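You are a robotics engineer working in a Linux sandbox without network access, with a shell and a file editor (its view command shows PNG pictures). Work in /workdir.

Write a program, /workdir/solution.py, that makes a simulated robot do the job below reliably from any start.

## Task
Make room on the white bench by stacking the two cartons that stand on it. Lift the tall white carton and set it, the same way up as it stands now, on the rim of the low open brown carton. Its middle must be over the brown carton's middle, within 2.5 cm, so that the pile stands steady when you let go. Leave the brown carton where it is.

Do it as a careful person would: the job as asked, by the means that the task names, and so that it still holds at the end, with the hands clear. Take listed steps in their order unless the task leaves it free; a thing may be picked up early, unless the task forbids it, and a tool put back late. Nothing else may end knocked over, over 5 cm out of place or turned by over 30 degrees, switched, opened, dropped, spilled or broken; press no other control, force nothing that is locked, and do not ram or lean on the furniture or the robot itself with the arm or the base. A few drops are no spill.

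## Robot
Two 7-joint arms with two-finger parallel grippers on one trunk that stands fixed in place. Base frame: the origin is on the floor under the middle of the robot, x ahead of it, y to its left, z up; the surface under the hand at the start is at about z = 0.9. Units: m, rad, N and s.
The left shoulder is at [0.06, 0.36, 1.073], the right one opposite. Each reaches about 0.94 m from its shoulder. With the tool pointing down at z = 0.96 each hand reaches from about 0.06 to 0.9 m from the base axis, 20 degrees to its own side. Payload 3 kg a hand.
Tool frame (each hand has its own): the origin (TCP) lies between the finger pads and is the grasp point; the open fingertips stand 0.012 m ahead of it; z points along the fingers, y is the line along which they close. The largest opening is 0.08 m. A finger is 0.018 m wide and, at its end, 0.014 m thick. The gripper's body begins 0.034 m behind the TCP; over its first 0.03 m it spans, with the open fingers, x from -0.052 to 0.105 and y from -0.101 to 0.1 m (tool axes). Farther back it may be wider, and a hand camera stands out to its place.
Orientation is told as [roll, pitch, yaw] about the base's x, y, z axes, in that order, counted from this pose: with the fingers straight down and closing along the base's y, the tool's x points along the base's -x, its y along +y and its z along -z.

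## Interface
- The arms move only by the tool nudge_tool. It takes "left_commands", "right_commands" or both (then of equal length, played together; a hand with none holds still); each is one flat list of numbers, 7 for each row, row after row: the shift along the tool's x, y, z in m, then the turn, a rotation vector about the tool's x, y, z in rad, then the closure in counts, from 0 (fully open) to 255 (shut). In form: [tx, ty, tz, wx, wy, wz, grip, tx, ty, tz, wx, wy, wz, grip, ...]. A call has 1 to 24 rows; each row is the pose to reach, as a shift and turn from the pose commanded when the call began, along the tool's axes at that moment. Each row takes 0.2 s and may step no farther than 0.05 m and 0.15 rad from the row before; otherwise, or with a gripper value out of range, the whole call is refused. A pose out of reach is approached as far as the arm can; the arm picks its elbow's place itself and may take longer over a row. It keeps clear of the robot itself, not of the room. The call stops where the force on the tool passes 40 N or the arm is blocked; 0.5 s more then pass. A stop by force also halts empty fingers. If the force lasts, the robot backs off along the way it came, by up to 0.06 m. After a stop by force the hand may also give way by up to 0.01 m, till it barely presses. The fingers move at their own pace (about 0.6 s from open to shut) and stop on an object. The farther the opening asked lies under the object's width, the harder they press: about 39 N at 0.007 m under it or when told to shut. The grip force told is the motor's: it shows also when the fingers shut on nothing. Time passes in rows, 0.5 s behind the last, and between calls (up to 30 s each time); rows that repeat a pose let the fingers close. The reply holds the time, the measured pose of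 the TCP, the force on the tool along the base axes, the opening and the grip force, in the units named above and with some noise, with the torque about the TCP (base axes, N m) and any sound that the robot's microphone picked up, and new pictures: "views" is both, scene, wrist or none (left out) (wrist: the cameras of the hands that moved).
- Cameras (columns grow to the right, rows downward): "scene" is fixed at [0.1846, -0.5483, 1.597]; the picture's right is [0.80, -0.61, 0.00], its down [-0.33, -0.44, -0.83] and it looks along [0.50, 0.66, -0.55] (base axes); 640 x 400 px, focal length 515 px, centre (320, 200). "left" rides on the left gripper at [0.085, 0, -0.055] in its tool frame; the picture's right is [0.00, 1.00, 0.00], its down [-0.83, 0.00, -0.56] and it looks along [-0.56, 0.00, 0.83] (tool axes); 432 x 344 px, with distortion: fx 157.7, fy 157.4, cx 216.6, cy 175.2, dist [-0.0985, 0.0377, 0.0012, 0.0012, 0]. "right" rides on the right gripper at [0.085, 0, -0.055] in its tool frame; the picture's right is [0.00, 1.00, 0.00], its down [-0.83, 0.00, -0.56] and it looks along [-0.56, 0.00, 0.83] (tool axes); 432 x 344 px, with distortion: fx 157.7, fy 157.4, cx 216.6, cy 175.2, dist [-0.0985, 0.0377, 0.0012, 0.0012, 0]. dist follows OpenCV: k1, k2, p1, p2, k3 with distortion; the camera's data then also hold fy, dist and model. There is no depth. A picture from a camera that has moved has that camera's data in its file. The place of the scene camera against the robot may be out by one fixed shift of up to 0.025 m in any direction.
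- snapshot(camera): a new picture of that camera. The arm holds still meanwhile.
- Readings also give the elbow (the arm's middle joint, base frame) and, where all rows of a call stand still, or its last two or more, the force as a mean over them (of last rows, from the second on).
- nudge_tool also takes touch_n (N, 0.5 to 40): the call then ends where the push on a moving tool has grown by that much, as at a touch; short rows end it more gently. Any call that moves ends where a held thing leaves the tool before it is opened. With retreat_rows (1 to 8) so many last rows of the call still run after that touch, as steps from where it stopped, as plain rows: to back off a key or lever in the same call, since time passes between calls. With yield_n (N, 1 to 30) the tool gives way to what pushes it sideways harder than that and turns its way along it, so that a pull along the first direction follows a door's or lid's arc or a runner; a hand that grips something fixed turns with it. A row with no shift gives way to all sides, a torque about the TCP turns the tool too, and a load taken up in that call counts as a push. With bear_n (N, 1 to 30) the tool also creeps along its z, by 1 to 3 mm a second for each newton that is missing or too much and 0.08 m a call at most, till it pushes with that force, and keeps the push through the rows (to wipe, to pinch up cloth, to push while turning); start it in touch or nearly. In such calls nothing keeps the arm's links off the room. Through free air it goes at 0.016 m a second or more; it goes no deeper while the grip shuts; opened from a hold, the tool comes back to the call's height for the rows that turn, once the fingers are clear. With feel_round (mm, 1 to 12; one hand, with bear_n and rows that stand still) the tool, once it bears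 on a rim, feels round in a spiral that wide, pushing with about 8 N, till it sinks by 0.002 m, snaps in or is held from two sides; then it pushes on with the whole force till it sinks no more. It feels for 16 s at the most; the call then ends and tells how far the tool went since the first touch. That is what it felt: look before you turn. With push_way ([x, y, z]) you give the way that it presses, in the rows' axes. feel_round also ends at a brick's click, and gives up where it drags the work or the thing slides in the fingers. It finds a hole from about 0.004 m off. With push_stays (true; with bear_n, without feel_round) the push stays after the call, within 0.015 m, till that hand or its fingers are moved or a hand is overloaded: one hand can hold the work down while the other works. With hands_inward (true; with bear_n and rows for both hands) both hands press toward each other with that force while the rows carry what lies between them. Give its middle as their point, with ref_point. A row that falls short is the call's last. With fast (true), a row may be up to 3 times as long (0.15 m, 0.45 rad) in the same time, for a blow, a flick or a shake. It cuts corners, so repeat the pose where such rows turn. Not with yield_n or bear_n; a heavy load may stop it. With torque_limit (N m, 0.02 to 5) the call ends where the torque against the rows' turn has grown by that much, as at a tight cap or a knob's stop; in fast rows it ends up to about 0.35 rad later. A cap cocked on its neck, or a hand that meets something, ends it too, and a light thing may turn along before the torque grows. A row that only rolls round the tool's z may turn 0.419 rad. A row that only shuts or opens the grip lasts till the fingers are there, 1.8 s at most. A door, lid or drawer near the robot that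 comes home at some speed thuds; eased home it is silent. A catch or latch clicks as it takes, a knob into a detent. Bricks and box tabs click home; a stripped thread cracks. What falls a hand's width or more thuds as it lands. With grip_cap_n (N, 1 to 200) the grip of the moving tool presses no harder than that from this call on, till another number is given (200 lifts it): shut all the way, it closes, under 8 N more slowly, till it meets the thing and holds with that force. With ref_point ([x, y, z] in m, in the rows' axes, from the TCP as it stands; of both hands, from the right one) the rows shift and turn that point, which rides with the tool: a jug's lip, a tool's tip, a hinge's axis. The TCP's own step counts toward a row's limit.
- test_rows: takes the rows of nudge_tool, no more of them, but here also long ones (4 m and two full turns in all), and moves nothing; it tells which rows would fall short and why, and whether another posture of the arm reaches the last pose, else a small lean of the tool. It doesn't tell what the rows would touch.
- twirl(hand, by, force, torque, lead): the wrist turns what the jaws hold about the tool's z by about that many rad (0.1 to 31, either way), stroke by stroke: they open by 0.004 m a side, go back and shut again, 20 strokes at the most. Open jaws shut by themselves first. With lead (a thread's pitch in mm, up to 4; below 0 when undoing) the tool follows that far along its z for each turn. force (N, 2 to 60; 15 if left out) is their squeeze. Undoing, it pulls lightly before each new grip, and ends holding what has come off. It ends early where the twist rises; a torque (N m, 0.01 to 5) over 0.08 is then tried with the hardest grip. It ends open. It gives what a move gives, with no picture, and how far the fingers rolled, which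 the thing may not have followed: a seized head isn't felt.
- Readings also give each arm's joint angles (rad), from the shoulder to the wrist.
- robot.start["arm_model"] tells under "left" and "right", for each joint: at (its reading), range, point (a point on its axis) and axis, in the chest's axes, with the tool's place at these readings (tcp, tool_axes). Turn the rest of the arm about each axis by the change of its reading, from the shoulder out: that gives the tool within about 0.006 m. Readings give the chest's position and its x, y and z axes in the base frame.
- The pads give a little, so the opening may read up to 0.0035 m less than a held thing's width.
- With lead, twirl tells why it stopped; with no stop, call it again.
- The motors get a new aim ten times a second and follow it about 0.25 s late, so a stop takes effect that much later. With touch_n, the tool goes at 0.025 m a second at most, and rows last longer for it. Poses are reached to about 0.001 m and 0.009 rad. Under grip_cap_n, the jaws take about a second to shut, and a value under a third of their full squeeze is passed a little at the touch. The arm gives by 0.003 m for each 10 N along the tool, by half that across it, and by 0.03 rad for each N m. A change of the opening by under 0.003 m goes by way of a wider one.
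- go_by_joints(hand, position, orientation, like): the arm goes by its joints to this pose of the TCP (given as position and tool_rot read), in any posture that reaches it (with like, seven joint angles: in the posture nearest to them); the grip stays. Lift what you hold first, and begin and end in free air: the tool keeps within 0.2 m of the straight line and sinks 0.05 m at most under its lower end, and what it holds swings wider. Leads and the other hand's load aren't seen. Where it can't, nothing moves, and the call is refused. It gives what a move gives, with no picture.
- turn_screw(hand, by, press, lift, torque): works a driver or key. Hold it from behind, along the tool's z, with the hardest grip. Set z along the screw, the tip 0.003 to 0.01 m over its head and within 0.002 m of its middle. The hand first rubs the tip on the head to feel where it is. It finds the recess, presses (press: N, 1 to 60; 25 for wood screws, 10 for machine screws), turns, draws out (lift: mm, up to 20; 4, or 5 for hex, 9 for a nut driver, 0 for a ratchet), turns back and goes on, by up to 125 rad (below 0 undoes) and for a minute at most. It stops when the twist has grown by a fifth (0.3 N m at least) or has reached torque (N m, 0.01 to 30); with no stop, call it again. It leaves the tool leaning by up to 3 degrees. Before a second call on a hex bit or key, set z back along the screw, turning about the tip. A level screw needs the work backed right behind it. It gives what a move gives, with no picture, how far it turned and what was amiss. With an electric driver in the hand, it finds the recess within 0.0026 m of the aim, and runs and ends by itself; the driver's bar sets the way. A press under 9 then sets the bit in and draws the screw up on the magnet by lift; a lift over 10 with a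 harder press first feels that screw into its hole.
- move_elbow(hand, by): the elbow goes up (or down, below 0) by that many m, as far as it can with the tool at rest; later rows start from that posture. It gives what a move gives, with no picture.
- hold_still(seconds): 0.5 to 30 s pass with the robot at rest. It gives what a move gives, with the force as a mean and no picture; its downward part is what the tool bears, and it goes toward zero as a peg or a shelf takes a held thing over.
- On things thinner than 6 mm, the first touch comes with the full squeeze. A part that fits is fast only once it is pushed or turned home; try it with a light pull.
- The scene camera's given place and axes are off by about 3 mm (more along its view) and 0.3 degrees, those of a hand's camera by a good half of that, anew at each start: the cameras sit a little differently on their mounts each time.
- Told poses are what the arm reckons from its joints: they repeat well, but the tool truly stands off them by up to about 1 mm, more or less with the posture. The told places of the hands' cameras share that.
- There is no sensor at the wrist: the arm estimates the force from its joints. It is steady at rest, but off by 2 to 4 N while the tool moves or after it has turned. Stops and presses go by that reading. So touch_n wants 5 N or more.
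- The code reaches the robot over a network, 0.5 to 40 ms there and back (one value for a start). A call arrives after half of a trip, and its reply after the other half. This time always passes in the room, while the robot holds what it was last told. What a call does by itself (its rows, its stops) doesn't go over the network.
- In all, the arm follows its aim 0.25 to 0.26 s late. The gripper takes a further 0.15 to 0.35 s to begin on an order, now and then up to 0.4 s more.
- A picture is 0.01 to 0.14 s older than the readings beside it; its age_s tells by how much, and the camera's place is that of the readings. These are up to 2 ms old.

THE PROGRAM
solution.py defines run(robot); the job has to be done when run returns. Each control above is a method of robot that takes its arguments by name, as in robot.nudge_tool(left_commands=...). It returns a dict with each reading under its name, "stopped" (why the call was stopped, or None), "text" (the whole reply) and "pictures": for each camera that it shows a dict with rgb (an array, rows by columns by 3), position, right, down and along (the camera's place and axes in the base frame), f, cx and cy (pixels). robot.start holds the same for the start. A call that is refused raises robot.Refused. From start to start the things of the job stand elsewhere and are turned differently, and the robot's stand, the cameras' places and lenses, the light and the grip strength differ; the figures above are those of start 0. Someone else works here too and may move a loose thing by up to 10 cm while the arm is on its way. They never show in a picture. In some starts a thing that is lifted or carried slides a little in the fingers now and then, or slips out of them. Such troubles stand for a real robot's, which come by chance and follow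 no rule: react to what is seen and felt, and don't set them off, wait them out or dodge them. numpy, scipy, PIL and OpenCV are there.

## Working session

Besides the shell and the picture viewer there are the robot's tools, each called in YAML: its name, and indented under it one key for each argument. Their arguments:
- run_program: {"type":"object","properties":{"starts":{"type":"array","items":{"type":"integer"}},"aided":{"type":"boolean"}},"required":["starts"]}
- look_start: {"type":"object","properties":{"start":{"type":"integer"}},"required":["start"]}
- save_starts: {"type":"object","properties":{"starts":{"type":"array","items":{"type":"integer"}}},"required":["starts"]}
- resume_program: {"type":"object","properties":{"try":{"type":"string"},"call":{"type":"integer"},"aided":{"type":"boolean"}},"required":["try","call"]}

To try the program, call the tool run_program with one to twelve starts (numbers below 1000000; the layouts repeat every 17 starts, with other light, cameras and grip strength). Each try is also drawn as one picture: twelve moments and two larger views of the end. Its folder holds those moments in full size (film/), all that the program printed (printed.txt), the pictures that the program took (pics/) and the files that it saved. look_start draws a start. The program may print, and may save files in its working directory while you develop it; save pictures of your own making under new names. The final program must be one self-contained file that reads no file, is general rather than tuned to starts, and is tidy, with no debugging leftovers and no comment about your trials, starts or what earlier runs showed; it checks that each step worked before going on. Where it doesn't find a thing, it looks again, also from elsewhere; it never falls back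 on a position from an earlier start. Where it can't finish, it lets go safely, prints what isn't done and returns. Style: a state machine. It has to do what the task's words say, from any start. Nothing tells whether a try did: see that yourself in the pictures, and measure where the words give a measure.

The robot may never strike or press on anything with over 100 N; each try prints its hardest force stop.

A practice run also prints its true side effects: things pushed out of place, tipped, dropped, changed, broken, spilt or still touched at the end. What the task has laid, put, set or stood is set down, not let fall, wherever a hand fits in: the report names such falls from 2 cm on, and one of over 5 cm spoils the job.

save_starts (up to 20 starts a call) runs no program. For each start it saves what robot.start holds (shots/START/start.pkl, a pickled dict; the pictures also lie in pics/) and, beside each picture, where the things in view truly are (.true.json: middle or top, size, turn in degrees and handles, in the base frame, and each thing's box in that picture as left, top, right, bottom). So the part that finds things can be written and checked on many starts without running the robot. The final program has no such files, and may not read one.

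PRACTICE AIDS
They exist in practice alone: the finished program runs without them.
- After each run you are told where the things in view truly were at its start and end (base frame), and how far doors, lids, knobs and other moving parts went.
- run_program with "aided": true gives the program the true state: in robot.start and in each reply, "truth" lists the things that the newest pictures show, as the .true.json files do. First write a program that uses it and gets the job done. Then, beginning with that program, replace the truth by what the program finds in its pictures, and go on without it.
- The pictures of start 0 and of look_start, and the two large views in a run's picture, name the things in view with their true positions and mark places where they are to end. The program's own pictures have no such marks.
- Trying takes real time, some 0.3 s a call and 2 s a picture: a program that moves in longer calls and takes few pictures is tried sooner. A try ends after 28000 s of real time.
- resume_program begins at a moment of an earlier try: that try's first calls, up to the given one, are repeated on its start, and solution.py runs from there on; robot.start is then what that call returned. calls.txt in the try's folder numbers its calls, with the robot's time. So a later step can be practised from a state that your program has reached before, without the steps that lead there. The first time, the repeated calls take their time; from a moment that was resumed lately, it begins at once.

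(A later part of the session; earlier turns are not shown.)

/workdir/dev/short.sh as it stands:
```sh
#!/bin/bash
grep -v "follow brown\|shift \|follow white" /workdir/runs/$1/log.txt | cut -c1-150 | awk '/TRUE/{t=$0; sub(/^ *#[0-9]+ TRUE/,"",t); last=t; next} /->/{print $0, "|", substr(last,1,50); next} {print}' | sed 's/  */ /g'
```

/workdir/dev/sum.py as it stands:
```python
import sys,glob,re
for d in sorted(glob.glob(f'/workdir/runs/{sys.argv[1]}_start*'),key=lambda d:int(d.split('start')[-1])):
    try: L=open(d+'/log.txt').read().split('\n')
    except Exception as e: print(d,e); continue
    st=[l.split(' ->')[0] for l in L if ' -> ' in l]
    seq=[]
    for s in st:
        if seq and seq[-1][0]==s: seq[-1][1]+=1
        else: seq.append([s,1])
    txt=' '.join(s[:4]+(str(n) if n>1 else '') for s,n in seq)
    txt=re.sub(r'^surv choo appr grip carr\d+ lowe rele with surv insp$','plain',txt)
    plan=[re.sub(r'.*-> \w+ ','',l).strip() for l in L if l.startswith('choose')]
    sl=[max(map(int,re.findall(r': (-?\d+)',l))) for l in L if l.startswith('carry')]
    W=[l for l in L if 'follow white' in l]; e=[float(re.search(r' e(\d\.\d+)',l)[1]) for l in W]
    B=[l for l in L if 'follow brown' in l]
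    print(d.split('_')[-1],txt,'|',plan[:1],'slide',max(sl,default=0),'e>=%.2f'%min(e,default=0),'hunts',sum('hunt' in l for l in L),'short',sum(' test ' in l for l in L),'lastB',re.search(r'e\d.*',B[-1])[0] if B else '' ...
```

run_program:
  starts: [46,44,43,49,36,37,38,40,41,42,47,48]
  aided: true

```text
start 46: the program ran to its end; ended at 77 s after 101 calls; force stops 0; side effects: none; picture: runs/013_start46/film.png
truly, at the start (base frame, m): narrow parts carton middle [0.459, -0.188, 1.009], turned 135.0 degrees; small carton middle [0.573, 0.166, 0.94], turned 117.0 degrees; foam block middle [0.508, -0.14, 1.006], turned 135.0 degrees; cordless screwdriver middle [0.817, 0.383, 1.055], turned -90.0 degrees; black screw middle [0.561, 0.365, 0.907], turned 175.0 degrees; black screw middle [0.547, 0.362, 0.907], turned 8.0 degrees; black screw middle [0.575, 0.376, 0.907], turned 175.0 degrees; steel dish middle [0.552, 0.375, 0.91], turned -90.0 degrees; black screw middle [0.556, 0.39, 0.907], turned 177.0 degrees; black screw middle [0.537, 0.383, 0.907], turned 165.0 degrees; test button middle [0.645, 0.495, 0.948], slid to -0.0 (shut 0.0, open 0.003); conveyor roller middle [0.683, -0.36, 0.881], turned to 0.0 degrees (shut 0.0, open 360.0); conveyor roller middle [0.683, -0.411, 0.881], turned to 0.0 degrees (shut 0.0, open 360.0); spray bottle trigger middle [1.023, -0.24, 1.125], turned to -0.0 degrees (shut 0.0, open 20.0); torque arm cord middle [0.753, -0.582, 1.443]; conveyor roller middle [0.441, -0.36, 0.881], turned to 0.0 degrees (shut 0.0, open 360.0)
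truly, at the end (base frame, m): narrow parts carton middle [0.572, 0.17, 1.089], turned 140.0 degrees; small carton middle [0.574, 0.166, 0.94], turned 117.0 degrees; foam block middle [0.617, 0.222, 1.086], turned 140.0 degrees
truly, parts that move: test button slides from 0 (shut) to 3 (open) mm: -0 at the start, -0 to -0 on the way, -0 at the end; conveyor roller turns from 0 (shut) to 360 (open) degrees: 0 at the start, 0 to 0 on the way, 0 at the end; conveyor roller turns from 0 (shut) to 360 (open) degrees: 0 at the start, 0 to 0 on the way, 0 at the end; spray bottle trigger turns from 0 (shut) to 20 (open) degrees: -0 at the start, -0 to -0 on the way, -0 at the end; conveyor roller turns from 0 (shut) to 360 (open) degrees: 0 at the start, 0 to 0 on the way, 0 at the end; conveyor roller turns from 0 (shut) to 360 (open) degrees: 0 at the start, 0 to 0 on the way, 0 at the end; conveyor roller turns from 0 (shut) to 360 (open) degrees: 0 at the start, 0 to 0 on the way, 0 at the end; conveyor roller turns from 0 (shut) to 360 (open) degrees: 0 at the start, 0 to 0 on the way, 0 at the end
The white carton stands on the brown one, 4 mm from its middle.

start 44: the program ran to its end; ended at 66 s after 88 calls; force stops 0; side effects: none; picture: runs/013_start44/film.png
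truly, at the start (base frame, m): narrow parts carton middle [0.446, -0.131, 1.009], turned -178.0 degrees; small carton middle [0.759, 0.138, 0.94], turned 89.0 degrees; direction switch middle [0.794, 0.432, 1.133], turned to -12.0 degrees (shut -12.0, open 12.0); black screw middle [0.64, 0.36, 0.907], turned 8.0 degrees; steel dish middle [0.645, 0.373, 0.91], turned -90.0 degrees; cordless screwdriver middle [0.817, 0.433, 1.055], turned -90.0 degrees; foam block middle [0.443, -0.062, 1.006], turned -178.0 degrees; test button middle [0.645, 0.545, 0.948], slid to -0.0 (shut 0.0, open 0.003); red earthing clip middle [0.821, -0.569, 1.222], turned to 0.0 degrees (shut 0.0, open 75.0)
truly, at the end (base frame, m): narrow parts carton middle [0.762, 0.134, 1.089], turned 167.0 degrees; small carton middle [0.759, 0.139, 0.94], turned 89.0 degrees
truly, parts that move: direction switch turns from -12 (shut) to 12 (open) degrees: -12 at the start, -12 to -12 on the way, -12 at the end; test button slides from 0 (shut) to 3 (open) mm: -0 at the start, -0 to -0 on the way, -0 at the end; red earthing clip turns from 0 (shut) to 75 (open) degrees: 0 at the start, 0 to 0 on the way, 0 at the end; conveyor roller turns from 0 (shut) to 360 (open) degrees: 0 at the start, 0 to 0 on the way, 0 at the end; conveyor roller turns from 0 (shut) to 360 (open) degrees: 0 at the start, 0 to 0 on the way, 0 at the end; conveyor roller turns from 0 (shut) to 360 (open) degrees: 0 at the start, 0 to 0 on the way, 0 at the end; conveyor roller turns from 0 (shut) to 360 (open) degrees: 0 at the start, 0 to 0 on the way, 0 at the end; conveyor roller turns from 0 (shut) to 360 (open) degrees: 0 at the start, 0 to 0 on the way, 0 at the end
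The white carton stands on the brown one, 5 mm from its middle.

start 43: the program ran to its end; ended at 70 s after 100 calls; force stops 0; side effects: none; picture: runs/013_start43/film.png
truly, at the start (base frame, m): narrow parts carton middle [0.582, -0.241, 1.009], turned 172.0 degrees; small carton middle [0.751, 0.049, 0.94], turned -84.0 degrees; foam block middle [0.591, -0.173, 1.006], turned 172.0 degrees; conveyor roller middle [0.491, -0.41, 0.881], turned to 0.0 degrees (shut 0.0, open 360.0); conveyor roller middle [0.491, -0.461, 0.881], turned to 0.0 degrees (shut 0.0, open 360.0); torque arm cord middle [0.803, -0.632, 1.443]; conveyor roller middle [0.733, -0.41, 0.881], turned to 0.0 degrees (shut 0.0, open 360.0); conveyor roller middle [0.491, -0.512, 0.881], turned to 0.0 degrees (shut 0.0, open 360.0)
truly, at the end (base frame, m): narrow parts carton middle [0.749, 0.043, 1.089], turned 178.0 degrees; small carton middle [0.75, 0.05, 0.94], turned -84.0 degrees
truly, parts that move: conveyor roller turns from 0 (shut) to 360 (open) degrees: 0 at the start, 0 to 0 on the way, 0 at the end; conveyor roller turns from 0 (shut) to 360 (open) degrees: 0 at the start, 0 to 0 on the way, 0 at the end; conveyor roller turns from 0 (shut) to 360 (open) degrees: 0 at the start, 0 to 0 on the way, 0 at the end; conveyor roller turns from 0 (shut) to 360 (open) degrees: 0 at the start, 0 to 0 on the way, 0 at the end; conveyor roller turns from 0 (shut) to 360 (open) degrees: 0 at the start, 0 to 0 on the way, 0 at the end; conveyor roller turns from 0 (shut) to 360 (open) degrees: 0 at the start, 0 to 0 on the way, 0 at the end; conveyor roller turns from 0 (shut) to 360 (open) degrees: 0 at the start, 0 to 0 on the way, 0 at the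 end; conveyor roller turns from 0 (shut) to 360 (open) degrees: 0 at the start, 0 to 0 on the way, 0 at the end
The white carton stands on the brown one, 10 mm from its middle.

start 49: the program ran to its end; ended at 61 s after 81 calls; force stops 0; side effects: none; picture: runs/013_start49/film.png
truly, at the start (base frame, m): narrow parts carton middle [0.745, -0.143, 1.009], turned 51.0 degrees; small carton middle [0.665, 0.173, 0.94], turned 80.0 degrees; direction switch middle [0.744, 0.432, 1.133], turned to -12.0 degrees (shut -12.0, open 12.0); red earthing clip middle [0.771, -0.569, 1.222], turned to 0.0 degrees (shut 0.0, open 75.0); cordless screwdriver middle [0.767, 0.433, 1.055], turned -90.0 degrees; foam block middle [0.798, -0.186, 1.006], turned 51.0 degrees; conveyor roller middle [0.633, -0.31, 0.881], turned to 0.0 degrees (shut 0.0, open 360.0); conveyor roller middle [0.633, -0.361, 0.881], turned to 0.0 degrees (shut 0.0, open 360.0); conveyor roller middle [0.633, -0.412, 0.881], turned to 0.0 degrees (shut 0.0, open 360.0); black screw middle [0.617, 0.412, 0.907], turned 8.0 degrees; steel dish middle [0.622, 0.425, 0.91], turned -90.0 degrees; spray bottle trigger middle [0.973, -0.19, 1.125], turned to -0.0 degrees (shut 0.0, open 20.0); conveyor roller middle [0.633, -0.463, 0.881], turned to 0.0 degrees (shut 0.0, open 360.0); conveyor roller middle [0.633, -0.513, 0.881], turned to 0.0 degrees (shut 0.0, open 360.0); torque arm reach middle [0.781, -0.693, 1.344], slid to 0.0 (shut 0.0, open 0.09); test button middle [0.595, 0.545, 0.948], slid to -0.0 (shut 0.0, open 0.003)
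truly, at the end (base frame, m): narrow parts carton middle [0.667, 0.171, 1.089], turned 81.0 degrees; small carton middle [0.664, 0.171, 0.94], turned 80.0 degrees; foam block middle [0.735, 0.16, 1.086], turned 81.0 degrees; direction switch middle [0.744, 0.432, 1.133], turned to -12.0 degrees (shut -12.0, open 12.0)
truly, parts that move: direction switch turns from -12 (shut) to 12 (open) degrees: -12 at the start, -12 to -12 on the way, -12 at the end; red earthing clip turns from 0 (shut) to 75 (open) degrees: 0 at the start, 0 to 0 on the way, 0 at the end; conveyor roller turns from 0 (shut) to 360 (open) degrees: 0 at the start, 0 to 0 on the way, 0 at the end; conveyor roller turns from 0 (shut) to 360 (open) degrees: 0 at the start, 0 to 0 on the way, 0 at the end; conveyor roller turns from 0 (shut) to 360 (open) degrees: 0 at the start, 0 to 0 on the way, 0 at the end; spray bottle trigger turns from 0 (shut) to 20 (open) degrees: -0 at the start, -0 to -0 on the way, -0 at the end; conveyor roller turns from 0 (shut) to 360 (open) degrees: 0 at the start, 0 to 0 on the way, 0 at the end; conveyor roller turns from 0 (shut) to 360 (open) degrees: 0 at the start, 0 to 0 on the way, 0 at the end
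The white carton stands on the brown one, 2 mm from its middle.

start 36: the program ran to its end; ended at 60 s after 81 calls; force stops 0; side effects: none; picture: runs/013_start36/film.png
truly, at the start (base frame, m): narrow parts carton middle [0.643, -0.133, 1.009], turned -3.0 degrees; small carton middle [0.564, 0.176, 0.94], turned -122.0 degrees; direction switch middle [0.744, 0.382, 1.133], turned to -12.0 degrees (shut -12.0, open 12.0); foam block middle [0.639, -0.202, 1.006], turned -3.0 degrees; cordless screwdriver middle [0.767, 0.383, 1.055], turned -90.0 degrees; test button middle [0.595, 0.495, 0.948], slid to -0.0 (shut 0.0, open 0.003); steel dish middle [0.66, 0.375, 0.91], turned -90.0 degrees; conveyor roller middle [0.633, -0.36, 0.881], turned to 0.0 degrees (shut 0.0, open 360.0); conveyor roller middle [0.391, -0.36, 0.881], turned to 0.0 degrees (shut 0.0, open 360.0); conveyor roller middle [0.633, -0.411, 0.881], turned to 0.0 degrees (shut 0.0, open 360.0); conveyor roller middle [0.391, -0.411, 0.881], turned to 0.0 degrees (shut 0.0, open 360.0)
truly, at the end (base frame, m): narrow parts carton middle [0.562, 0.184, 1.089], turned -3.0 degrees; small carton middle [0.563, 0.175, 0.94], turned -122.0 degrees; foam block middle [0.558, 0.115, 1.086], turned -3.0 degrees; direction switch middle [0.744, 0.382, 1.133], turned to -12.0 degrees (shut -12.0, open 12.0)
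truly, parts that move: direction switch turns from -12 (shut) to 12 (open) degrees: -12 at the start, -12 to -12 on the way, -12 at the end; test button slides from 0 (shut) to 3 (open) mm: -0 at the start, -0 to -0 on the way, -0 at the end; conveyor roller turns from 0 (shut) to 360 (open) degrees: 0 at the start, 0 to 0 on the way, 0 at the end; conveyor roller turns from 0 (shut) to 360 (open) degrees: 0 at the start, 0 to 0 on the way, 0 at the end; conveyor roller turns from 0 (shut) to 360 (open) degrees: 0 at the start, 0 to 0 on the way, 0 at the end; conveyor roller turns from 0 (shut) to 360 (open) degrees: 0 at the start, 0 to 0 on the way, 0 at the end; red earthing clip turns from 0 (shut) to 75 (open) degrees: 0 at the start, 0 to 0 on the way, 0 at the end; spray bottle trigger turns from 0 (shut) to 20 (open) degrees: -0 at the start, -0 to -0 on the way, -0 at the end
The white carton stands on the brown one, 3 mm from its middle.

start 37: the program ran to its end; ended at 67 s after 83 calls; force stops 0; side effects: none; picture: runs/013_start37/film.png
truly, at the start (base frame, m): narrow parts carton middle [0.742, -0.163, 1.009], turned 18.0 degrees; small carton middle [0.604, 0.184, 0.94], turned 110.0 degrees; foam block middle [0.763, -0.229, 1.006], turned 18.0 degrees; direction switch middle [0.844, 0.382, 1.133], turned to -12.0 degrees (shut -12.0, open 12.0); cordless screwdriver middle [0.867, 0.383, 1.055], turned -90.0 degrees; steel dish middle [0.613, 0.375, 0.91], turned -90.0 degrees; test button middle [0.695, 0.495, 0.948], slid to -0.0 (shut 0.0, open 0.003); conveyor roller middle [0.491, -0.36, 0.881], turned to 0.0 degrees (shut 0.0, open 360.0); conveyor roller middle [0.733, -0.411, 0.881], turned to 0.0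 degrees (shut 0.0, open 360.0)
truly, at the end (base frame, m): narrow parts carton middle [0.608, 0.193, 1.089], turned 18.0 degrees; small carton middle [0.604, 0.184, 0.94], turned 110.0 degrees; foam block middle [0.629, 0.128, 1.086], turned 18.0 degrees
truly, parts that move: direction switch turns from -12 (shut) to 12 (open) degrees: -12 at the start, -12 to -12 on the way, -12 at the end; test button slides from 0 (shut) to 3 (open) mm: -0 at the start, -0 to -0 on the way, -0 at the end; conveyor roller turns from 0 (shut) to 360 (open) degrees: 0 at the start, 0 to 0 on the way, 0 at the end; conveyor roller turns from 0 (shut) to 360 (open) degrees: 0 at the start, 0 to 0 on the way, 0 at the end; green earthing clip turns from 0 (shut) to 75 (open) degrees: 0 at the start, 0 to 0 on the way, 0 at the end; spray bottle trigger turns from 0 (shut) to 20 (open) degrees: -0 at the start, -0 to -0 on the way, -0 at the end; conveyor roller turns from 0 (shut) to 360 (open) degrees: 0 at the start, 0 to 0 on the way, 0 at the end; conveyor roller turns from 0 (shut) to 360 (open) degrees: 0 at the start, 0 to 0 on the way, 0 at the end
The white carton stands on the brown one, 7 mm from its middle.

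start 38: the program ran to its end; ended at 54 s after 76 calls; force stops 0; side effects: none; picture: runs/013_start38/film.png
truly, at the start (base frame, m): narrow parts carton middle [0.575, -0.144, 1.009], turned -3.0 degrees; small carton middle [0.528, 0.111, 0.94], turned -4.0 degrees; foam block middle [0.571, -0.213, 1.006], turned -3.0 degrees; direction switch middle [0.794, 0.332, 1.133], turned to -12.0 degrees (shut -12.0, open 12.0); cordless screwdriver middle [0.817, 0.333, 1.055], turned -90.0 degrees; steel dish middle [0.717, 0.325, 0.91], turned -90.0 degrees; conveyor roller middle [0.441, -0.41, 0.881], turned to 0.0 degrees (shut 0.0, open 360.0)
truly, at the end (base frame, m): narrow parts carton middle [0.529, 0.113, 1.089], turned -3.0 degrees; small carton middle [0.528, 0.11, 0.94], turned -4.0 degrees; foam block middle [0.525, 0.045, 1.086], turned -3.0 degrees
truly, parts that move: direction switch turns from -12 (shut) to 12 (open) degrees: -12 at the start, -12 to -12 on the way, -12 at the end; conveyor roller turns from 0 (shut) to 360 (open) degrees: 0 at the start, 0 to 0 on the way, 0 at the end; conveyor roller turns from 0 (shut) to 360 (open) degrees: 0 at the start, 0 to 0 on the way, 0 at the end; conveyor roller turns from 0 (shut) to 360 (open) degrees: 0 at the start, 0 to 0 on the way, 0 at the end; conveyor roller turns from 0 (shut) to 360 (open) degrees: 0 at the start, 0 to 0 on the way, 0 at the end; conveyor roller turns from 0 (shut) to 360 (open) degrees: 0 at the start, 0 to 0 on the way, 0 at the end; conveyor roller turns from 0 (shut) to 360 (open) degrees: 0 at the start, 0 to 0 on the way, 0 at the end; conveyor roller turns from 0 (shut) to 360 (open) degrees: 0 at the start, 0 to 0 on the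 way, 0 at the end
The white carton stands on the brown one, 5 mm from its middle.

start 40: the program ran to its end; ended at 65 s after 83 calls; force stops 0; side effects: none; picture: runs/013_start40/film.png
truly, at the start (base frame, m): narrow parts carton middle [0.633, -0.104, 1.009], turned -44.0 degrees; small carton middle [0.583, 0.213, 0.94], turned 151.0 degrees; foam block middle [0.585, -0.154, 1.006], turned -44.0 degrees; direction switch middle [0.844, 0.432, 1.133], turned to -12.0 degrees (shut -12.0, open 12.0); black screw middle [0.512, 0.415, 0.907], turned 175.0 degrees; black screw middle [0.498, 0.412, 0.907], turned 8.0 degrees; black screw middle [0.526, 0.426, 0.907], turned 175.0 degrees; steel dish middle [0.503, 0.425, 0.91], turned -90.0 degrees; black screw middle [0.488, 0.433, 0.907], turned 165.0 degrees; black screw middle [0.507, 0.44, 0.907], turned 177.0 degrees; cordless screwdriver middle [0.867, 0.433, 1.055], turned -90.0 degrees
truly, at the end (base frame, m): narrow parts carton middle [0.582, 0.217, 1.089], turned -14.0 degrees; small carton middle [0.583, 0.213, 0.94], turned 151.0 degrees; foam block middle [0.566, 0.151, 1.086], turned -14.0 degrees
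truly, parts that move: direction switch turns from -12 (shut) to 12 (open) degrees: -12 at the start, -12 to -12 on the way, -12 at the end; conveyor roller turns from 0 (shut) to 360 (open) degrees: 0 at the start, 0 to 0 on the way, 0 at the end; conveyor roller turns from 0 (shut) to 360 (open) degrees: 0 at the start, 0 to 0 on the way, 0 at the end; conveyor roller turns from 0 (shut) to 360 (open) degrees: 0 at the start, 0 to 0 on the way, 0 at the end; conveyor roller turns from 0 (shut) to 360 (open) degrees: 0 at the start, 0 to 0 on the way, 0 at the end; conveyor roller turns from 0 (shut) to 360 (open) degrees: 0 at the start, 0 to 0 on the way, 0 at the end; spray bottle trigger turns from 0 (shut) to 20 (open) degrees: -0 at the start, -0 to -0 on the way, -0 at the end; conveyor roller turns from 0 (shut) to 360 (open) degrees: 0 at the start, 0 to 0 on the way, 0 at the end
The white carton stands on the brown one, 2 mm from its middle.

start 41: the program ran to its end; ended at 109 s after 142 calls; force stops 0; side effects: none; picture: runs/013_start41/film.png
truly, at the start (base frame, m): narrow parts carton middle [0.608, -0.249, 1.009], turned 14.0 degrees; small carton middle [0.609, 0.097, 0.94], turned -56.0 degrees; direction switch middle [0.794, 0.332, 1.133], turned to -12.0 degrees (shut -12.0, open 12.0); foam block middle [0.625, -0.316, 1.006], turned 14.0 degrees; cordless screwdriver middle [0.817, 0.333, 1.055], turned -90.0 degrees; black screw middle [0.514, 0.315, 0.907], turned 175.0 degrees; black screw middle [0.528, 0.326, 0.907], turned 175.0 degrees; black screw middle [0.5, 0.312, 0.907], turned 8.0 degrees; steel dish middle [0.505, 0.325, 0.91], turned -90.0 degrees; black screw middle [0.509, 0.34, 0.907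], turned 177.0 degrees; black screw middle [0.49, 0.333, 0.907], turned 165.0 degrees; test button middle [0.645, 0.445, 0.948], slid to -0.0 (shut 0.0, open 0.003); conveyor roller middle [0.441, -0.41, 0.881], turned to 0.0 degrees (shut 0.0, open 360.0)
truly, at the end (base frame, m): narrow parts carton middle [0.606, 0.098, 1.089], turned 15.0 degrees; small carton middle [0.609, 0.095, 0.94], turned -56.0 degrees; foam block middle [0.623, 0.031, 1.086], turned 15.0 degrees
truly, parts that move: direction switch turns from -12 (shut) to 12 (open) degrees: -12 at the start, -12 to -12 on the way, -12 at the end; test button slides from 0 (shut) to 3 (open) mm: -0 at the start, -0 to -0 on the way, -0 at the end; conveyor roller turns from 0 (shut) to 360 (open) degrees: 0 at the start, 0 to 0 on the way, 0 at the end; red earthing clip turns from 0 (shut) to 75 (open) degrees: 0 at the start, 0 to 0 on the way, 0 at the end; green earthing clip turns from 0 (shut) to 75 (open) degrees: 0 at the start, 0 to 0 on the way, 0 at the end; conveyor roller turns from 0 (shut) to 360 (open) degrees: 0 at the start, 0 to 0 on the way, 0 at the end; conveyor roller turns from 0 (shut) to 360 (open) degrees: 0 at the start, 0 to 0 on the way, 0 at the end; conveyor roller turns from 0 (shut) to 360 (open) degrees: 0 at the start, 0 to 0 on the way, 0 at the end
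The white carton stands on the brown one, 2 mm from its middle.

start 42: the program ran to its end; ended at 59 s after 76 calls; force stops 0; side effects: none; picture: runs/013_start42/film.png
truly, at the start (base frame, m): narrow parts carton middle [0.6, -0.108, 1.009], turned 0.0 degrees; small carton middle [0.635, 0.151, 0.94], turned 21.0 degrees; foam block middle [0.6, -0.177, 1.006], turned 0.0 degrees; direction switch middle [0.794, 0.382, 1.133], turned to -12.0 degrees (shut -12.0, open 12.0); cordless screwdriver middle [0.817, 0.383, 1.055], turned -90.0 degrees; black screw middle [0.584, 0.362, 0.907], turned 8.0 degrees; black screw middle [0.598, 0.365, 0.907], turned 175.0 degrees; black screw middle [0.574, 0.383, 0.907], turned 165.0 degrees; steel dish middle [0.589, 0.375, 0.91], turned -90.0 degrees; black screw middle [0.612, 0.376, 0.907], turned 175.0 degrees; black screw middle [0.593, 0.39, 0.907], turned 177.0 degrees; test button middle [0.645, 0.495, 0.948], slid to -0.0 (shut 0.0, open 0.003); conveyor roller middle [0.683, -0.36, 0.881], turned to 0.0 degrees (shut 0.0, open 360.0); conveyor roller middle [0.441, -0.36, 0.881], turned to 0.0 degrees (shut 0.0, open 360.0); conveyor roller middle [0.683, -0.411, 0.881], turned to 0.0 degrees (shut 0.0, open 360.0); conveyor roller middle [0.441, -0.411, 0.881], turned to 0.0 degrees (shut 0.0, open 360.0)
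truly, at the end (base frame, m): narrow parts carton middle [0.633, 0.156, 1.089], turned 1.0 degrees; small carton middle [0.635, 0.15, 0.94], turned 21.0 degrees; foam block middle [0.634, 0.087, 1.086], turned 1.0 degrees
truly, parts that move: direction switch turns from -12 (shut) to 12 (open) degrees: -12 at the start, -12 to -12 on the way, -12 at the end; test button slides from 0 (shut) to 3 (open) mm: -0 at the start, -0 to -0 on the way, -0 at the end; conveyor roller turns from 0 (shut) to 360 (open) degrees: 0 at the start, 0 to 0 on the way, 0 at the end; conveyor roller turns from 0 (shut) to 360 (open) degrees: 0 at the start, 0 to 0 on the way, 0 at the end; conveyor roller turns from 0 (shut) to 360 (open) degrees: 0 at the start, 0 to 0 on the way, 0 at the end; conveyor roller turns from 0 (shut) to 360 (open) degrees: 0 at the start, 0 to 0 on the way, 0 at the end; conveyor roller turns from 0 (shut) to 360 (open) degrees: 0 at the start, 0 to 0 on the way, 0 at the end; conveyor roller turns from 0 (shut) to 360 (open) degrees: 0 at the start, 0 to 0 on the way, 0 at the end
The white carton stands on the brown one, 7 mm from its middle.

start 47: the program ran to its end; ended at 61 s after 83 calls; force stops 0; side effects: none; picture: runs/013_start47/film.png
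truly, at the start (base frame, m): narrow parts carton middle [0.572, -0.129, 1.009], turned -175.0 degrees; small carton middle [0.618, 0.2, 0.94], turned 144.0 degrees; foam block middle [0.566, -0.061, 1.006], turned -175.0 degrees; direction switch middle [0.794, 0.432, 1.133], turned to -12.0 degrees (shut -12.0, open 12.0); steel dish middle [0.556, 0.425, 0.91], turned -90.0 degrees; conveyor roller middle [0.441, -0.31, 0.881], turned to 0.0 degrees (shut 0.0, open 360.0); conveyor roller middle [0.441, -0.361, 0.881], turned to 0.0 degrees (shut 0.0, open 360.0); conveyor roller middle [0.683, -0.31, 0.881], turned to 0.0 degrees (shut 0.0, open 360.0); cordless screwdriver middle [0.817, 0.433, 1.055], turned -90.0 degrees; red earthing clip middle [0.821, -0.569, 1.222], turned to 0.0 degrees (shut 0.0, open 75.0); conveyor roller middle [0.683, -0.361, 0.881], turned to 0.0 degrees (shut 0.0, open 360.0)
truly, at the end (base frame, m): narrow parts carton middle [0.62, 0.193, 1.089], turned 170.0 degrees; small carton middle [0.617, 0.203, 0.94], turned 144.0 degrees; foam block middle [0.631, 0.261, 1.086], turned 170.0 degrees
truly, parts that move: direction switch turns from -12 (shut) to 12 (open) degrees: -12 at the start, -12 to -12 on the way, -12 at the end; conveyor roller turns from 0 (shut) to 360 (open) degrees: 0 at the start, 0 to 0 on the way, 0 at the end; conveyor roller turns from 0 (shut) to 360 (open) degrees: 0 at the start, 0 to 0 on the way, 0 at the end; conveyor roller turns from 0 (shut) to 360 (open) degrees: 0 at the start, 0 to 0 on the way, 0 at the end; red earthing clip turns from 0 (shut) to 75 (open) degrees: 0 at the start, 0 to 0 on the way, 0 at the end; conveyor roller turns from 0 (shut) to 360 (open) degrees: 0 at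 the start, 0 to 0 on the way, 0 at the end; conveyor roller turns from 0 (shut) to 360 (open) degrees: 0 at the start, 0 to 0 on the way, 0 at the end; conveyor roller turns from 0 (shut) to 360 (open) degrees: 0 at the start, 0 to 0 on the way, 0 at the end
The white carton stands on the brown one, 7 mm from its middle.

start 48: the program ran to its end; ended at 62 s after 81 calls; force stops 0; side effects: none; picture: runs/013_start48/film.png
truly, at the start (base frame, m): narrow parts carton middle [0.51, -0.193, 1.009], turned -60.0 degrees; small carton middle [0.601, 0.126, 0.94], turned -157.0 degrees; foam block middle [0.451, -0.228, 1.006], turned -60.0 degrees; direction switch middle [0.794, 0.332, 1.133], turned to -12.0 degrees (shut -12.0, open 12.0); black screw middle [0.497, 0.312, 0.907], turned 8.0 degrees; black screw middle [0.511, 0.315, 0.907], turned 175.0 degrees
truly, at the end (base frame, m): narrow parts carton middle [0.602, 0.126, 1.089], turned -89.0 degrees; small carton middle [0.6, 0.126, 0.94], turned -156.0 degrees; foam block middle [0.533, 0.126, 1.086], turned -89.0 degrees
truly, parts that move: direction switch turns from -12 (shut) to 12 (open) degrees: -12 at the start, -12 to -12 on the way, -12 at the end; conveyor roller turns from 0 (shut) to 360 (open) degrees: 0 at the start, 0 to 0 on the way, 0 at the end; conveyor roller turns from 0 (shut) to 360 (open) degrees: 0 at the start, 0 to 0 on the way, 0 at the end; conveyor roller turns from 0 (shut) to 360 (open) degrees: 0 at the start, 0 to 0 on the way, 0 at the end; conveyor roller turns from 0 (shut) to 360 (open) degrees: 0 at the start, 0 to 0 on the way, 0 at the end; conveyor roller turns from 0 (shut) to 360 (open) degrees: 0 at the start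, 0 to 0 on the way, 0 at the end; conveyor roller turns from 0 (shut) to 360 (open) degrees: 0 at the start, 0 to 0 on the way, 0 at the end; red earthing clip turns from 0 (shut) to 75 (open) degrees: 0 at the start, 0 to 0 on the way, 0 at the end
The white carton stands on the brown one, 3 mm from its middle.
```

```bash
cd /workdir && python3 dev/sum.py 013 && dev/short.sh 013_start41 | cut -c1-170
```

```text
start36 plain | ['way2 L0 R0 turn 0 draw 0.00'] slide 9 e>=0.65 hunts 0 short 0 lastB e0.74 c1.00 n19 m2.2 d2.1 v3 real time 228
start37 plain | ['way2 L3 R4 turn 0 draw 0.05'] slide 25 e>=0.64 hunts 0 short 0 lastB e0.65 c1.00 n25 m2.0 d1.6 v3 real time 242
start38 plain | ['way2 L0 R0 turn 0 draw 0.00'] slide 5 e>=0.70 hunts 0 short 0 lastB e0.65 c1.00 n26 m2.1 d1.4 v3 real time 199
start40 plain | ['way2 L3 R0 turn 30 draw 0.05'] slide 20 e>=0.65 hunts 0 short 0 lastB e0.56 c1.00 n39 m1.9 d1.6 v3 real time 238
start41 surv choo appr grip carr2 turn carr2 lowe rele with surv choo appr grip carr7 lowe rele with surv insp | ['way2 L0 R0 turn 0 draw 0.05'] slide 41 e>=0.63 hunts 1 short 0 lastB e0.47 c0.86 n35 m1.0 d1.6 v3 real time 381
start42 plain | ['way2 L0 R0 turn 0 draw 0.00'] slide 8 e>=0.70 hunts 2 short 0 lastB e0.42 c0.89 n46 m0.9 d1.1 v3 real time 207
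start43 surv choo appr grip carr5 rero carr3 rero carr2 lowe rele with surv insp | ['way3 L0 R1 turn 15 draw 0.00'] slide 10 e>=0.63 hunts 1 short 0 lastB e0.59 c0.93 n55 m2.2 d1.2 v3 real time 252
start44 plain | ['way3 L2 R1 turn -15 draw 0.00'] slide 17 e>=0.67 hunts 1 short 0 lastB e0.57 c0.97 n52 m2.2 d1.2 v3 real time 234
start46 surv choo appr grip carr2 resc regr appr grip carr6 lowe rele with surv insp | ['way0 L0 R1 turn 0 draw 0.00'] slide 16 e>=0.47 hunts 1 short 0 lastB e0.63 c1.00 n53 m2.8 d1.2 v3 real time 287
start47 plain | ['way3 L0 R0 turn -15 draw 0.00'] slide 20 e>=0.63 hunts 0 short 0 lastB e0.50 c1.00 n34 m1.5 d1.9 v3 real time 228
start48 plain | ['way1 L3 R4 turn -30 draw 0.00'] slide 1 e>=0.67 hunts 1 short 0 lastB e0.53 c1.00 n38 m1.7 d1.4 v3 real time 224
start49 plain | ['way0 L6 R1 turn 30 draw 0.10'] slide 2 e>=0.59 hunts 0 short 0 lastB e0.63 c1.00 n26 m1.9 d1.5 v3 real time 224
 #1 t1.5 nudge [-1, 0, 0] 80.0 [-2, -2, -1] 80.0 
 search white (0.609 -0.250 z0.900 y13.8 t-0.0,0.0) e0.67 c1.00 n192 m5.8 d0.5 v2
 search brown (0.607 0.094 z0.900 y124.8 t-0.0,-0.0) e0.47 c1.00 n100 m2.2 d0.9 v2
survey -> choose | [0.608, -0.249, 1.009] 14.0 tilt 0 foot 0.9 | b [
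 #6 t8.7 nudge [-1, -1, 0] 80.0 [-4, 0, 0] 80.0 
choose -> approach way2 L0 R0 turn 0 draw 0.05 | [0.608, -0.249, 1.009] 14.0 tilt 0 foot 0.9 | b [
 #10 t11.2 nudge [0, 0, 0] 80.0 [-6, -1, 0] 80.0 
 #14 t15.0 nudge [0, 1, -1] 80.0 [1, 2, 1] 80.0 
approach -> grip | [0.608, -0.249, 1.009] 14.0 tilt 0 foot 0.9 | b [
 #15 t16.9 nudge [-2, 3, 0] 2.9 [1, 0, 0] 0.0 
 #16 t18.7 nudge [-5, 9, 0] 2.9 [3, -11, 2] 0.0 
grip -> carry {'left': -1, 'right': -5} | [0.609, -0.248, 1.009] 15.0 tilt 0 foot 0.9 | b [
 #21 t20.6 nudge [-3, 12, -8] 2.9 [4, -10, 0] 0.0 
carry -> carry {'left': 5, 'right': -1} | [0.608, -0.245, 1.027] 15.0 tilt 1 foot 0.917 | b
 #26 t22.9 nudge [-2, 9, -2] 2.9 [3, -6, -1] 0.0 
 #30 t25.1 hold_ [-2, 8, -2] 2.7 [4, -6, -2] 0.0 
carry -> turn_back {'left': 41, 'right': 25} | [0.583, -0.248, 1.052] 15.0 tilt 2 foot 0.936 | b
turn_back -> carry | [0.583, -0.248, 1.052] 15.0 tilt 2 foot 0.936 | b
 #32 t26.4 nudge [-3, 8, -9] 2.7 [3, -8, -2] 0.0 
 #36 t28.3 hold_ [-2, 6, -8] 2.7 [2, -9, -1] 0.0 
carry -> carry {'left': 40, 'right': 23} | [0.585, -0.247, 1.085] 14.0 tilt 0 foot 0.974 | b
 #38 t29.5 nudge [-2, 6, -5] 2.7 [0, -8, -2] 0.0 
 #42 t31.7 hold_ [-2, 6, -7] 2.7 [1, -8, -2] 0.0 
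carry -> lower {'left': 40, 'right': 22} | [0.609, -0.247, 1.034] 15.0 tilt 0 foot 0.924 | b
 #44 t32.7 nudge [-3, 8, -5] 2.7 [3, -7, -4] 0.0 
 #48 t35.0 hold_ [-3, 8, -6] 2.7 [3, -7, -2] 0.0 
 #50 t37.0 nudge [2, 3, 2] 2.7 [1, -3, 0] 0.0 stopped in row 7 (left hand): the force on the tool changed by as much as was asked; the commanded pos
 #54 t39.0 hold_ [0, 5, 1] 2.7 [0, -4, 0] 0.0 
lower -> release {'left': 39, 'right': 21} offset 347.5 | [0.608, -0.251, 1.009] 14.0 tilt 0 foot 0.9 | b [
 #55 t40.7 nudge [1, 2, 1] 2.7 [0, -1, 2] 0.0 
 #56 t42.4 nudge [1, 0, 0] 80.0 [0, -1, 1] 0.0 
release -> withdraw | [0.608, -0.251, 1.009] 14.0 tilt 0 foot 0.9 | b [
 #57 t43.8 nudge [0, 0, -2] 80.0 [0, 0, 0] 0.0 
 #61 t45.7 nudge [2, 0, -1] 80.0 [0, 0, 2] 0.0 
withdraw -> survey | [0.608, -0.252, 1.009] 14.0 tilt 0 foot 0.9 | b [
 #62 t49.3 nudge [1, 0, 1] 80.0 [4, -1, 2] 79.8 
survey -> choose | [0.608, -0.252, 1.009] 14.0 tilt 0 foot 0.9 | b [
 #67 t55.4 nudge [1, 2, -1] 80.0 [-1, 1, 2] 79.8 
choose -> approach way2 L0 R0 turn 0 draw 0.05 | [0.608, -0.252, 1.009] 14.0 tilt 0 foot 0.9 | b [
 #71 t58.3 nudge [1, 2, -2] 80.0 [0, 2, 1] 79.8 
 #75 t62.2 nudge [-2, 0, 4] 80.0 [-2, 0, 1] 79.8 
approach -> grip | [0.608, -0.252, 1.009] 14.0 tilt 0 foot 0.9 | b [
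 #76 t63.9 nudge [-1, 0, 4] 2.9 [0, -2, 0] 0.0 
 #77 t65.7 nudge [-6, 5, 3] 2.9 [3, -13, 0] 0.0 
grip -> carry {'left': 0, 'right': -4} | [0.61, -0.252, 1.009] 15.0 tilt 0 foot 0.9 | b [0
 #82 t67.5 nudge [-3, 7, -5] 2.9 [2, -9, 0] 0.0 
carry -> carry {'left': 5, 'right': 3} | [0.611, -0.25, 1.026] 15.0 tilt 1 foot 0.914 | b 
 #87 t70.0 nudge [-3, 9, -7] 2.9 [1, -12, 0] 0.0 
carry -> carry {'left': 6, 'right': 6} | [0.585, -0.25, 1.08] 15.0 tilt 1 foot 0.968 | b [
 #92 t72.4 nudge [-4, 9, -6] 2.9 [3, -13, 1] 0.0 
carry -> carry {'left': 4, 'right': 8} | [0.56, -0.25, 1.131] 15.0 tilt 1 foot 1.019 | b [
 #97 t75.3 nudge [-5, 8, -6] 2.9 [2, -11, -1] 0.0 
carry -> carry {'left': 5, 'right': 8} | [0.571, -0.163, 1.131] 15.0 tilt 1 foot 1.02 | b 
 #102 t77.9 nudge [-4, 5, -6] 2.9 [3, -13, -1] 0.0 
carry -> carry {'left': 5, 'right': 12} | [0.582, -0.076, 1.131] 15.0 tilt 1 foot 1.018 | b
 #107 t80.6 nudge [-5, 5, -6] 3.0 [2, -8, 2] 0.0 
carry -> carry {'left': 5, 'right': 18} | [0.594, 0.01, 1.13] 16.0 tilt 2 foot 1.016 | b [0
 #112 t83.5 nudge [-4, 1, -5] 3.0 [1, -8, 1] 0.0 
carry -> lower {'left': 5, 'right': 18} | [0.605, 0.096, 1.133] 15.0 tilt 1 foot 1.02 | b [
 #117 t85.9 nudge [0, 1, -2] 3.0 [1, -5, -1] 0.0 
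 #122 t88.7 nudge [0, 4, -4] 2.9 [-1, -1, 2] 0.0 stopped in row 6 (right hand): the force on the tool changed by as much as was asked; the commanded
lower -> release {'left': 1, 'right': 18} offset 1.5 | [0.605, 0.097, 1.09] 16.0 tilt 1 foot 0.979 | b [
 #126 t91.4 nudge [1, 3, -3] 2.9 [0, 2, 0] 0.0 
 #127 t93.3 nudge [1, 0, 0] 80.0 [1, 0, -2] 0.0 
release -> withdraw | [0.605, 0.097, 1.09] 16.0 tilt 1 foot 0.979 | b [
 #128 t94.7 nudge [0, -1, -4] 80.0 [-1, 0, 2] 0.0 
 #132 t96.7 nudge [2, -1, -2] 80.0 [1, 1, 0] 0.0 
withdraw -> survey | [0.606, 0.098, 1.089] 15.0 tilt 0 foot 0.98 | b [
 #133 t100.4 nudge [0, 1, 0] 80.0 [3, -1, 1] 79.5 
survey -> inspect | [0.606, 0.098, 1.089] 15.0 tilt 0 foot 0.98 | b [
 #138 t103.4 nudge [-1, 2, -3] 80.0 [1, 0, 0] 79.5 
 search brown (0.195 -0.376 z0.900 y75.4 t0.0,0.0) e0.07 c0.24 n37 m-0.1 d4.4 v3
 hunt brown (0.610 0.095 z0.900 y124.8 t0.0,-0.0) e0.47 c0.86 n35 m1.0 d1.6 v3
 #142 t109.4 nudge [2, 1, -1] 80.0 [2, 2, 2] 79.5 
inspect -> None offset 2.2 | [0.606, 0.098, 1.089] 15.0 tilt 0 foot 0.98 | b [
real time 381
```

```bash
cd /workdir && grep -n "brown\|->\|TRUE" runs/013_start43/log.txt | cut -c1-125 | sed 's/  */ /g' | awk '/TRUE/{next}1' | tail -62; echo; sed -n '/^grip/,/^grip/p' runs/013_start46/log.txt | head -48 | grep -v "follow brown" | cut -c1-170 | sed 's/  */ /g'
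```

```text
4: search brown (0.740 0.045 z0.900 y93.0 t-0.0,-0.0) e0.39 c0.95 n81 m1.1 d1.2 v2
6:survey -> choose 
9:choose -> approach way3 L0 R1 turn 15 draw 0.00 
13: follow brown (0.740 0.045 z0.900 y93.0 t-0.0,0.0) e0.40 c0.99 n56 m1.1 d0.5 v3
14: follow brown (0.746 0.048 z0.900 y95.7 t-0.0,0.0) e0.69 c0.97 n55 m3.1 d0.9 v3
20: follow brown (0.740 0.045 z0.900 y93.0 t-0.0,-0.0) e0.41 c0.99 n66 m1.3 d0.4 v3
21: follow brown (0.746 0.049 z0.900 y95.8 t-0.0,0.0) e0.72 c1.00 n66 m3.8 d0.6 v3
24:approach -> grip 
29: follow brown (0.740 0.045 z0.900 y93.1 t-0.0,-0.0) e0.34 c1.00 n47 m0.6 d0.5 v3
30: follow brown (0.746 0.049 z0.900 y95.8 t-0.0,0.0) e0.73 c1.00 n47 m3.3 d0.8 v3
31:grip -> carry {'left': -7, 'right': 2} 
35: follow brown (0.740 0.045 z0.900 y93.1 t-0.0,-0.0) e0.37 c1.00 n40 m0.8 d0.5 v3
36: follow brown (0.746 0.049 z0.900 y95.6 t-0.0,0.0) e0.71 c1.00 n43 m3.1 d0.9 v3
37:carry -> carry {'left': -5, 'right': 7} 
41: follow brown (0.740 0.045 z0.900 y93.1 t-0.0,-0.0) e0.36 c1.00 n37 m0.7 d0.5 v3
42: follow brown (0.746 0.049 z0.900 y95.4 t-0.0,0.0) e0.73 c1.00 n39 m3.0 d1.0 v3
43:carry -> carry {'left': -7, 'right': 6} 
47: follow brown (0.740 0.045 z0.900 y93.1 t-0.0,0.0) e0.34 c1.00 n38 m0.6 d0.5 v3
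48: follow brown (0.746 0.050 z0.900 y95.4 t-0.0,0.0) e0.73 c1.00 n40 m3.0 d1.0 v3
49:carry -> carry {'left': -8, 'right': 6} 
53: follow brown (0.740 0.045 z0.900 y93.1 t-0.0,-0.0) e0.29 c0.93 n51 m0.3 d0.5 v3
54: follow brown (0.746 0.049 z0.900 y95.7 t-0.0,0.0) e0.75 c1.00 n54 m3.7 d0.7 v3
55:carry -> carry {'left': -7, 'right': 5} 
59: follow brown (0.740 0.045 z0.900 y93.1 t0.0,-0.0) e0.17 c0.94 n25 m-0.4 d0.5 v3
60: follow brown (0.743 0.088 z0.900 y94.0 t-0.0,0.0) e0.65 c1.00 n29 m2.2 d1.9 v3
61:carry -> reroute {'left': -1, 'right': 5} 
62:reroute -> carry way3 L0 R1 turn 0 draw 0.00 
66: follow brown (0.743 0.088 z0.900 y94.0 t-0.0,0.0) e0.47 c1.00 n34 m1.3 d0.5 v3
67: follow brown (0.751 0.083 z0.900 y87.3 t-0.0,0.0) e0.60 c0.95 n37 m2.0 d1.5 v3
68:carry -> carry {'left': -2, 'right': 6} 
72: follow brown (0.742 0.088 z0.900 y94.0 t-0.0,-0.0) e0.72 c1.00 n13 m1.8 d0.5 v3
73: follow brown (0.741 0.088 z0.900 y95.7 t-0.0,0.0) e0.90 c1.00 n13 m2.4 d30.0 v3
74:carry -> carry {'left': 5, 'right': 5} 
78: follow brown (0.742 0.088 z0.900 y94.0 t-0.0,0.0) e0.15 c0.97 n37 m-0.6 d0.5 v3
79: follow brown (0.742 0.080 z0.900 y95.6 t-0.0,0.0) e0.39 c0.88 n43 m0.7 d0.8 v3
80: search brown (0.739 0.216 z0.900 y88.4 t0.0,-0.0) e0.60 c0.79 n23 m1.1 d2.0 v3
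81: hunt brown (0.745 0.049 z0.900 y95.6 t-0.0,0.0) e0.72 c1.00 n67 m3.8 d0.6 v3
82:carry -> reroute {'left': 4, 'right': 6} 
83:reroute -> carry way3 L0 R1 turn 0 draw 0.00 
87: follow brown (0.745 0.049 z0.900 y95.6 t0.0,0.0) e0.74 c1.00 n61 m3.8 d0.4 v3
88: follow brown (0.745 0.049 z0.900 y95.4 t-0.0,0.0) e0.74 c1.00 n62 m3.9 d0.6 v3
89:carry -> carry {'left': 10, 'right': 5} 
93: follow brown (0.745 0.049 z0.900 y95.6 t-0.0,0.0) e0.60 c1.00 n74 m3.0 d0.4 v3
94: follow brown (0.745 0.049 z0.900 y95.7 t-0.0,0.0) e0.59 c1.00 n75 m2.9 d0.7 v3
95:carry -> lower {'left': 10, 'right': 7} 
102:lower -> release {'left': 11, 'right': 4} offset 5.1
105:release -> withdraw 
110: follow brown (0.745 0.050 z0.900 y95.6 t0.0,0.0) e0.63 c0.99 n39 m2.4 d0.5 v3
111: follow brown (0.742 0.050 z0.900 y95.9 t-0.0,0.0) e0.67 c1.00 n38 m2.6 d1.3 v3
113:withdraw -> survey 
119: follow brown (0.745 0.050 z0.900 y95.6 t0.0,0.0) e0.49 c0.92 n36 m1.2 d0.5 v3
120: follow brown (0.746 0.051 z0.900 y94.1 t-0.0,0.0) e0.56 c0.89 n34 m1.4 d1.7 v3
122:survey -> inspect 
127: follow brown (0.745 0.050 z0.900 y95.6 t0.0,0.0) e0.59 c0.93 n55 m2.2 d0.5 v3
128: follow brown (0.745 0.051 z0.900 y94.9 t-0.0,0.0) e0.59 c0.93 n55 m2.2 d1.2 v3
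130:inspect -> None offset 10.1

grip -> carry {'left': -1, 'right': -1} 
 #20 t20.7 nudge [-2, 1, 0] 3.6 [1, -4, -5] 3.4 
 #23 TRUE [0.46, -0.189, 1.021] 134.0 tilt 3 foot 0.904 | b [0.573, 0.166] 117.0
 follow white (0.459 -0.189 z0.914 y133.8 t0.2,2.6) e0.83 c1.00 n131 m6.6 d0.5 v3
carry -> carry {'left': 12, 'right': 0} 
 #25 t23.2 nudge [1, -1, -8] 7.5 [-1, -1, 2] 0.0 
carry -> rescue {'left': 12, 'right': 0} 
 #26 t24.3 hold_ [1, 0, -8] 7.5 [-2, 0, 1] 0.0 
 #29 TRUE [0.447, -0.159, 1.048] 140.0 tilt 14 foot 0.91 | b [0.573, 0.166] 117.0
 follow white (0.449 -0.185 z0.966 y133.4 t0.4,-2.8) e0.47 c0.99 n141 m2.6 d1.0 v3
 hunt white (0.446 -0.158 z0.943 y139.7 t-0.8,-13.0) e0.76 c1.00 n218 m7.5 d0.3 v3
rescue -> regrasp {'left': 18, 'right': 66} 
 #30 t30.2 nudge [0, -1, -8] 7.5 [-1, 1, 2] 0.0 stopped in row 1 (right hand): the held thing left the tool; the commanded pose is now the measured one
 #31 t31.1 nudge [0, -1, -8] 7.5 [0, 0, 1] 0.0 
 #32 t32.6 nudge [0, 0, -8] 7.5 [1, -1, 2] 80.1 
regrasp -> approach way0 L0 R1 turn 0 draw 0.00 
 #36 TRUE [0.447, -0.159, 1.048] 140.0 tilt 14 foot 0.91 | b [0.573, 0.166] 117.0
 follow white (0.446 -0.158 z0.943 y139.7 t-0.6,-13.4) e0.75 c1.00 n228 m7.5 d0.3 v3
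 shift [-8. 2. -8.] 121
 #37 t34.3 nudge [0, 0, -9] 7.5 [-1, -1, 2] 80.1 
 #40 TRUE [0.447, -0.159, 1.048] 140.0 tilt 14 foot 0.91 | b [0.573, 0.166] 117.0
 follow white (0.447 -0.159 z0.943 y139.6 t-0.6,-13.6) e0.77 c1.00 n205 m7.4 d0.4 v3
 shift [-8. 2. -8.] 121
 #41 t37.9 nudge [0, 0, -9] 7.5 [0, 0, 0] 80.1 
approach -> grip 
 #42 t39.5 nudge [-2, 2, -8] 7.5 [0, -1, 0] 3.1 
 #45 TRUE [0.447, -0.158, 1.048] 140.0 tilt 14 foot 0.91 | b [0.573, 0.166] 117.0
 follow white (0.447 -0.159 z0.943 y139.6 t-0.6,-13.7) e0.74 c1.00 n150 m6.0 d0.3 v3
grip -> carry {'left': 16, 'right': 0} 
```

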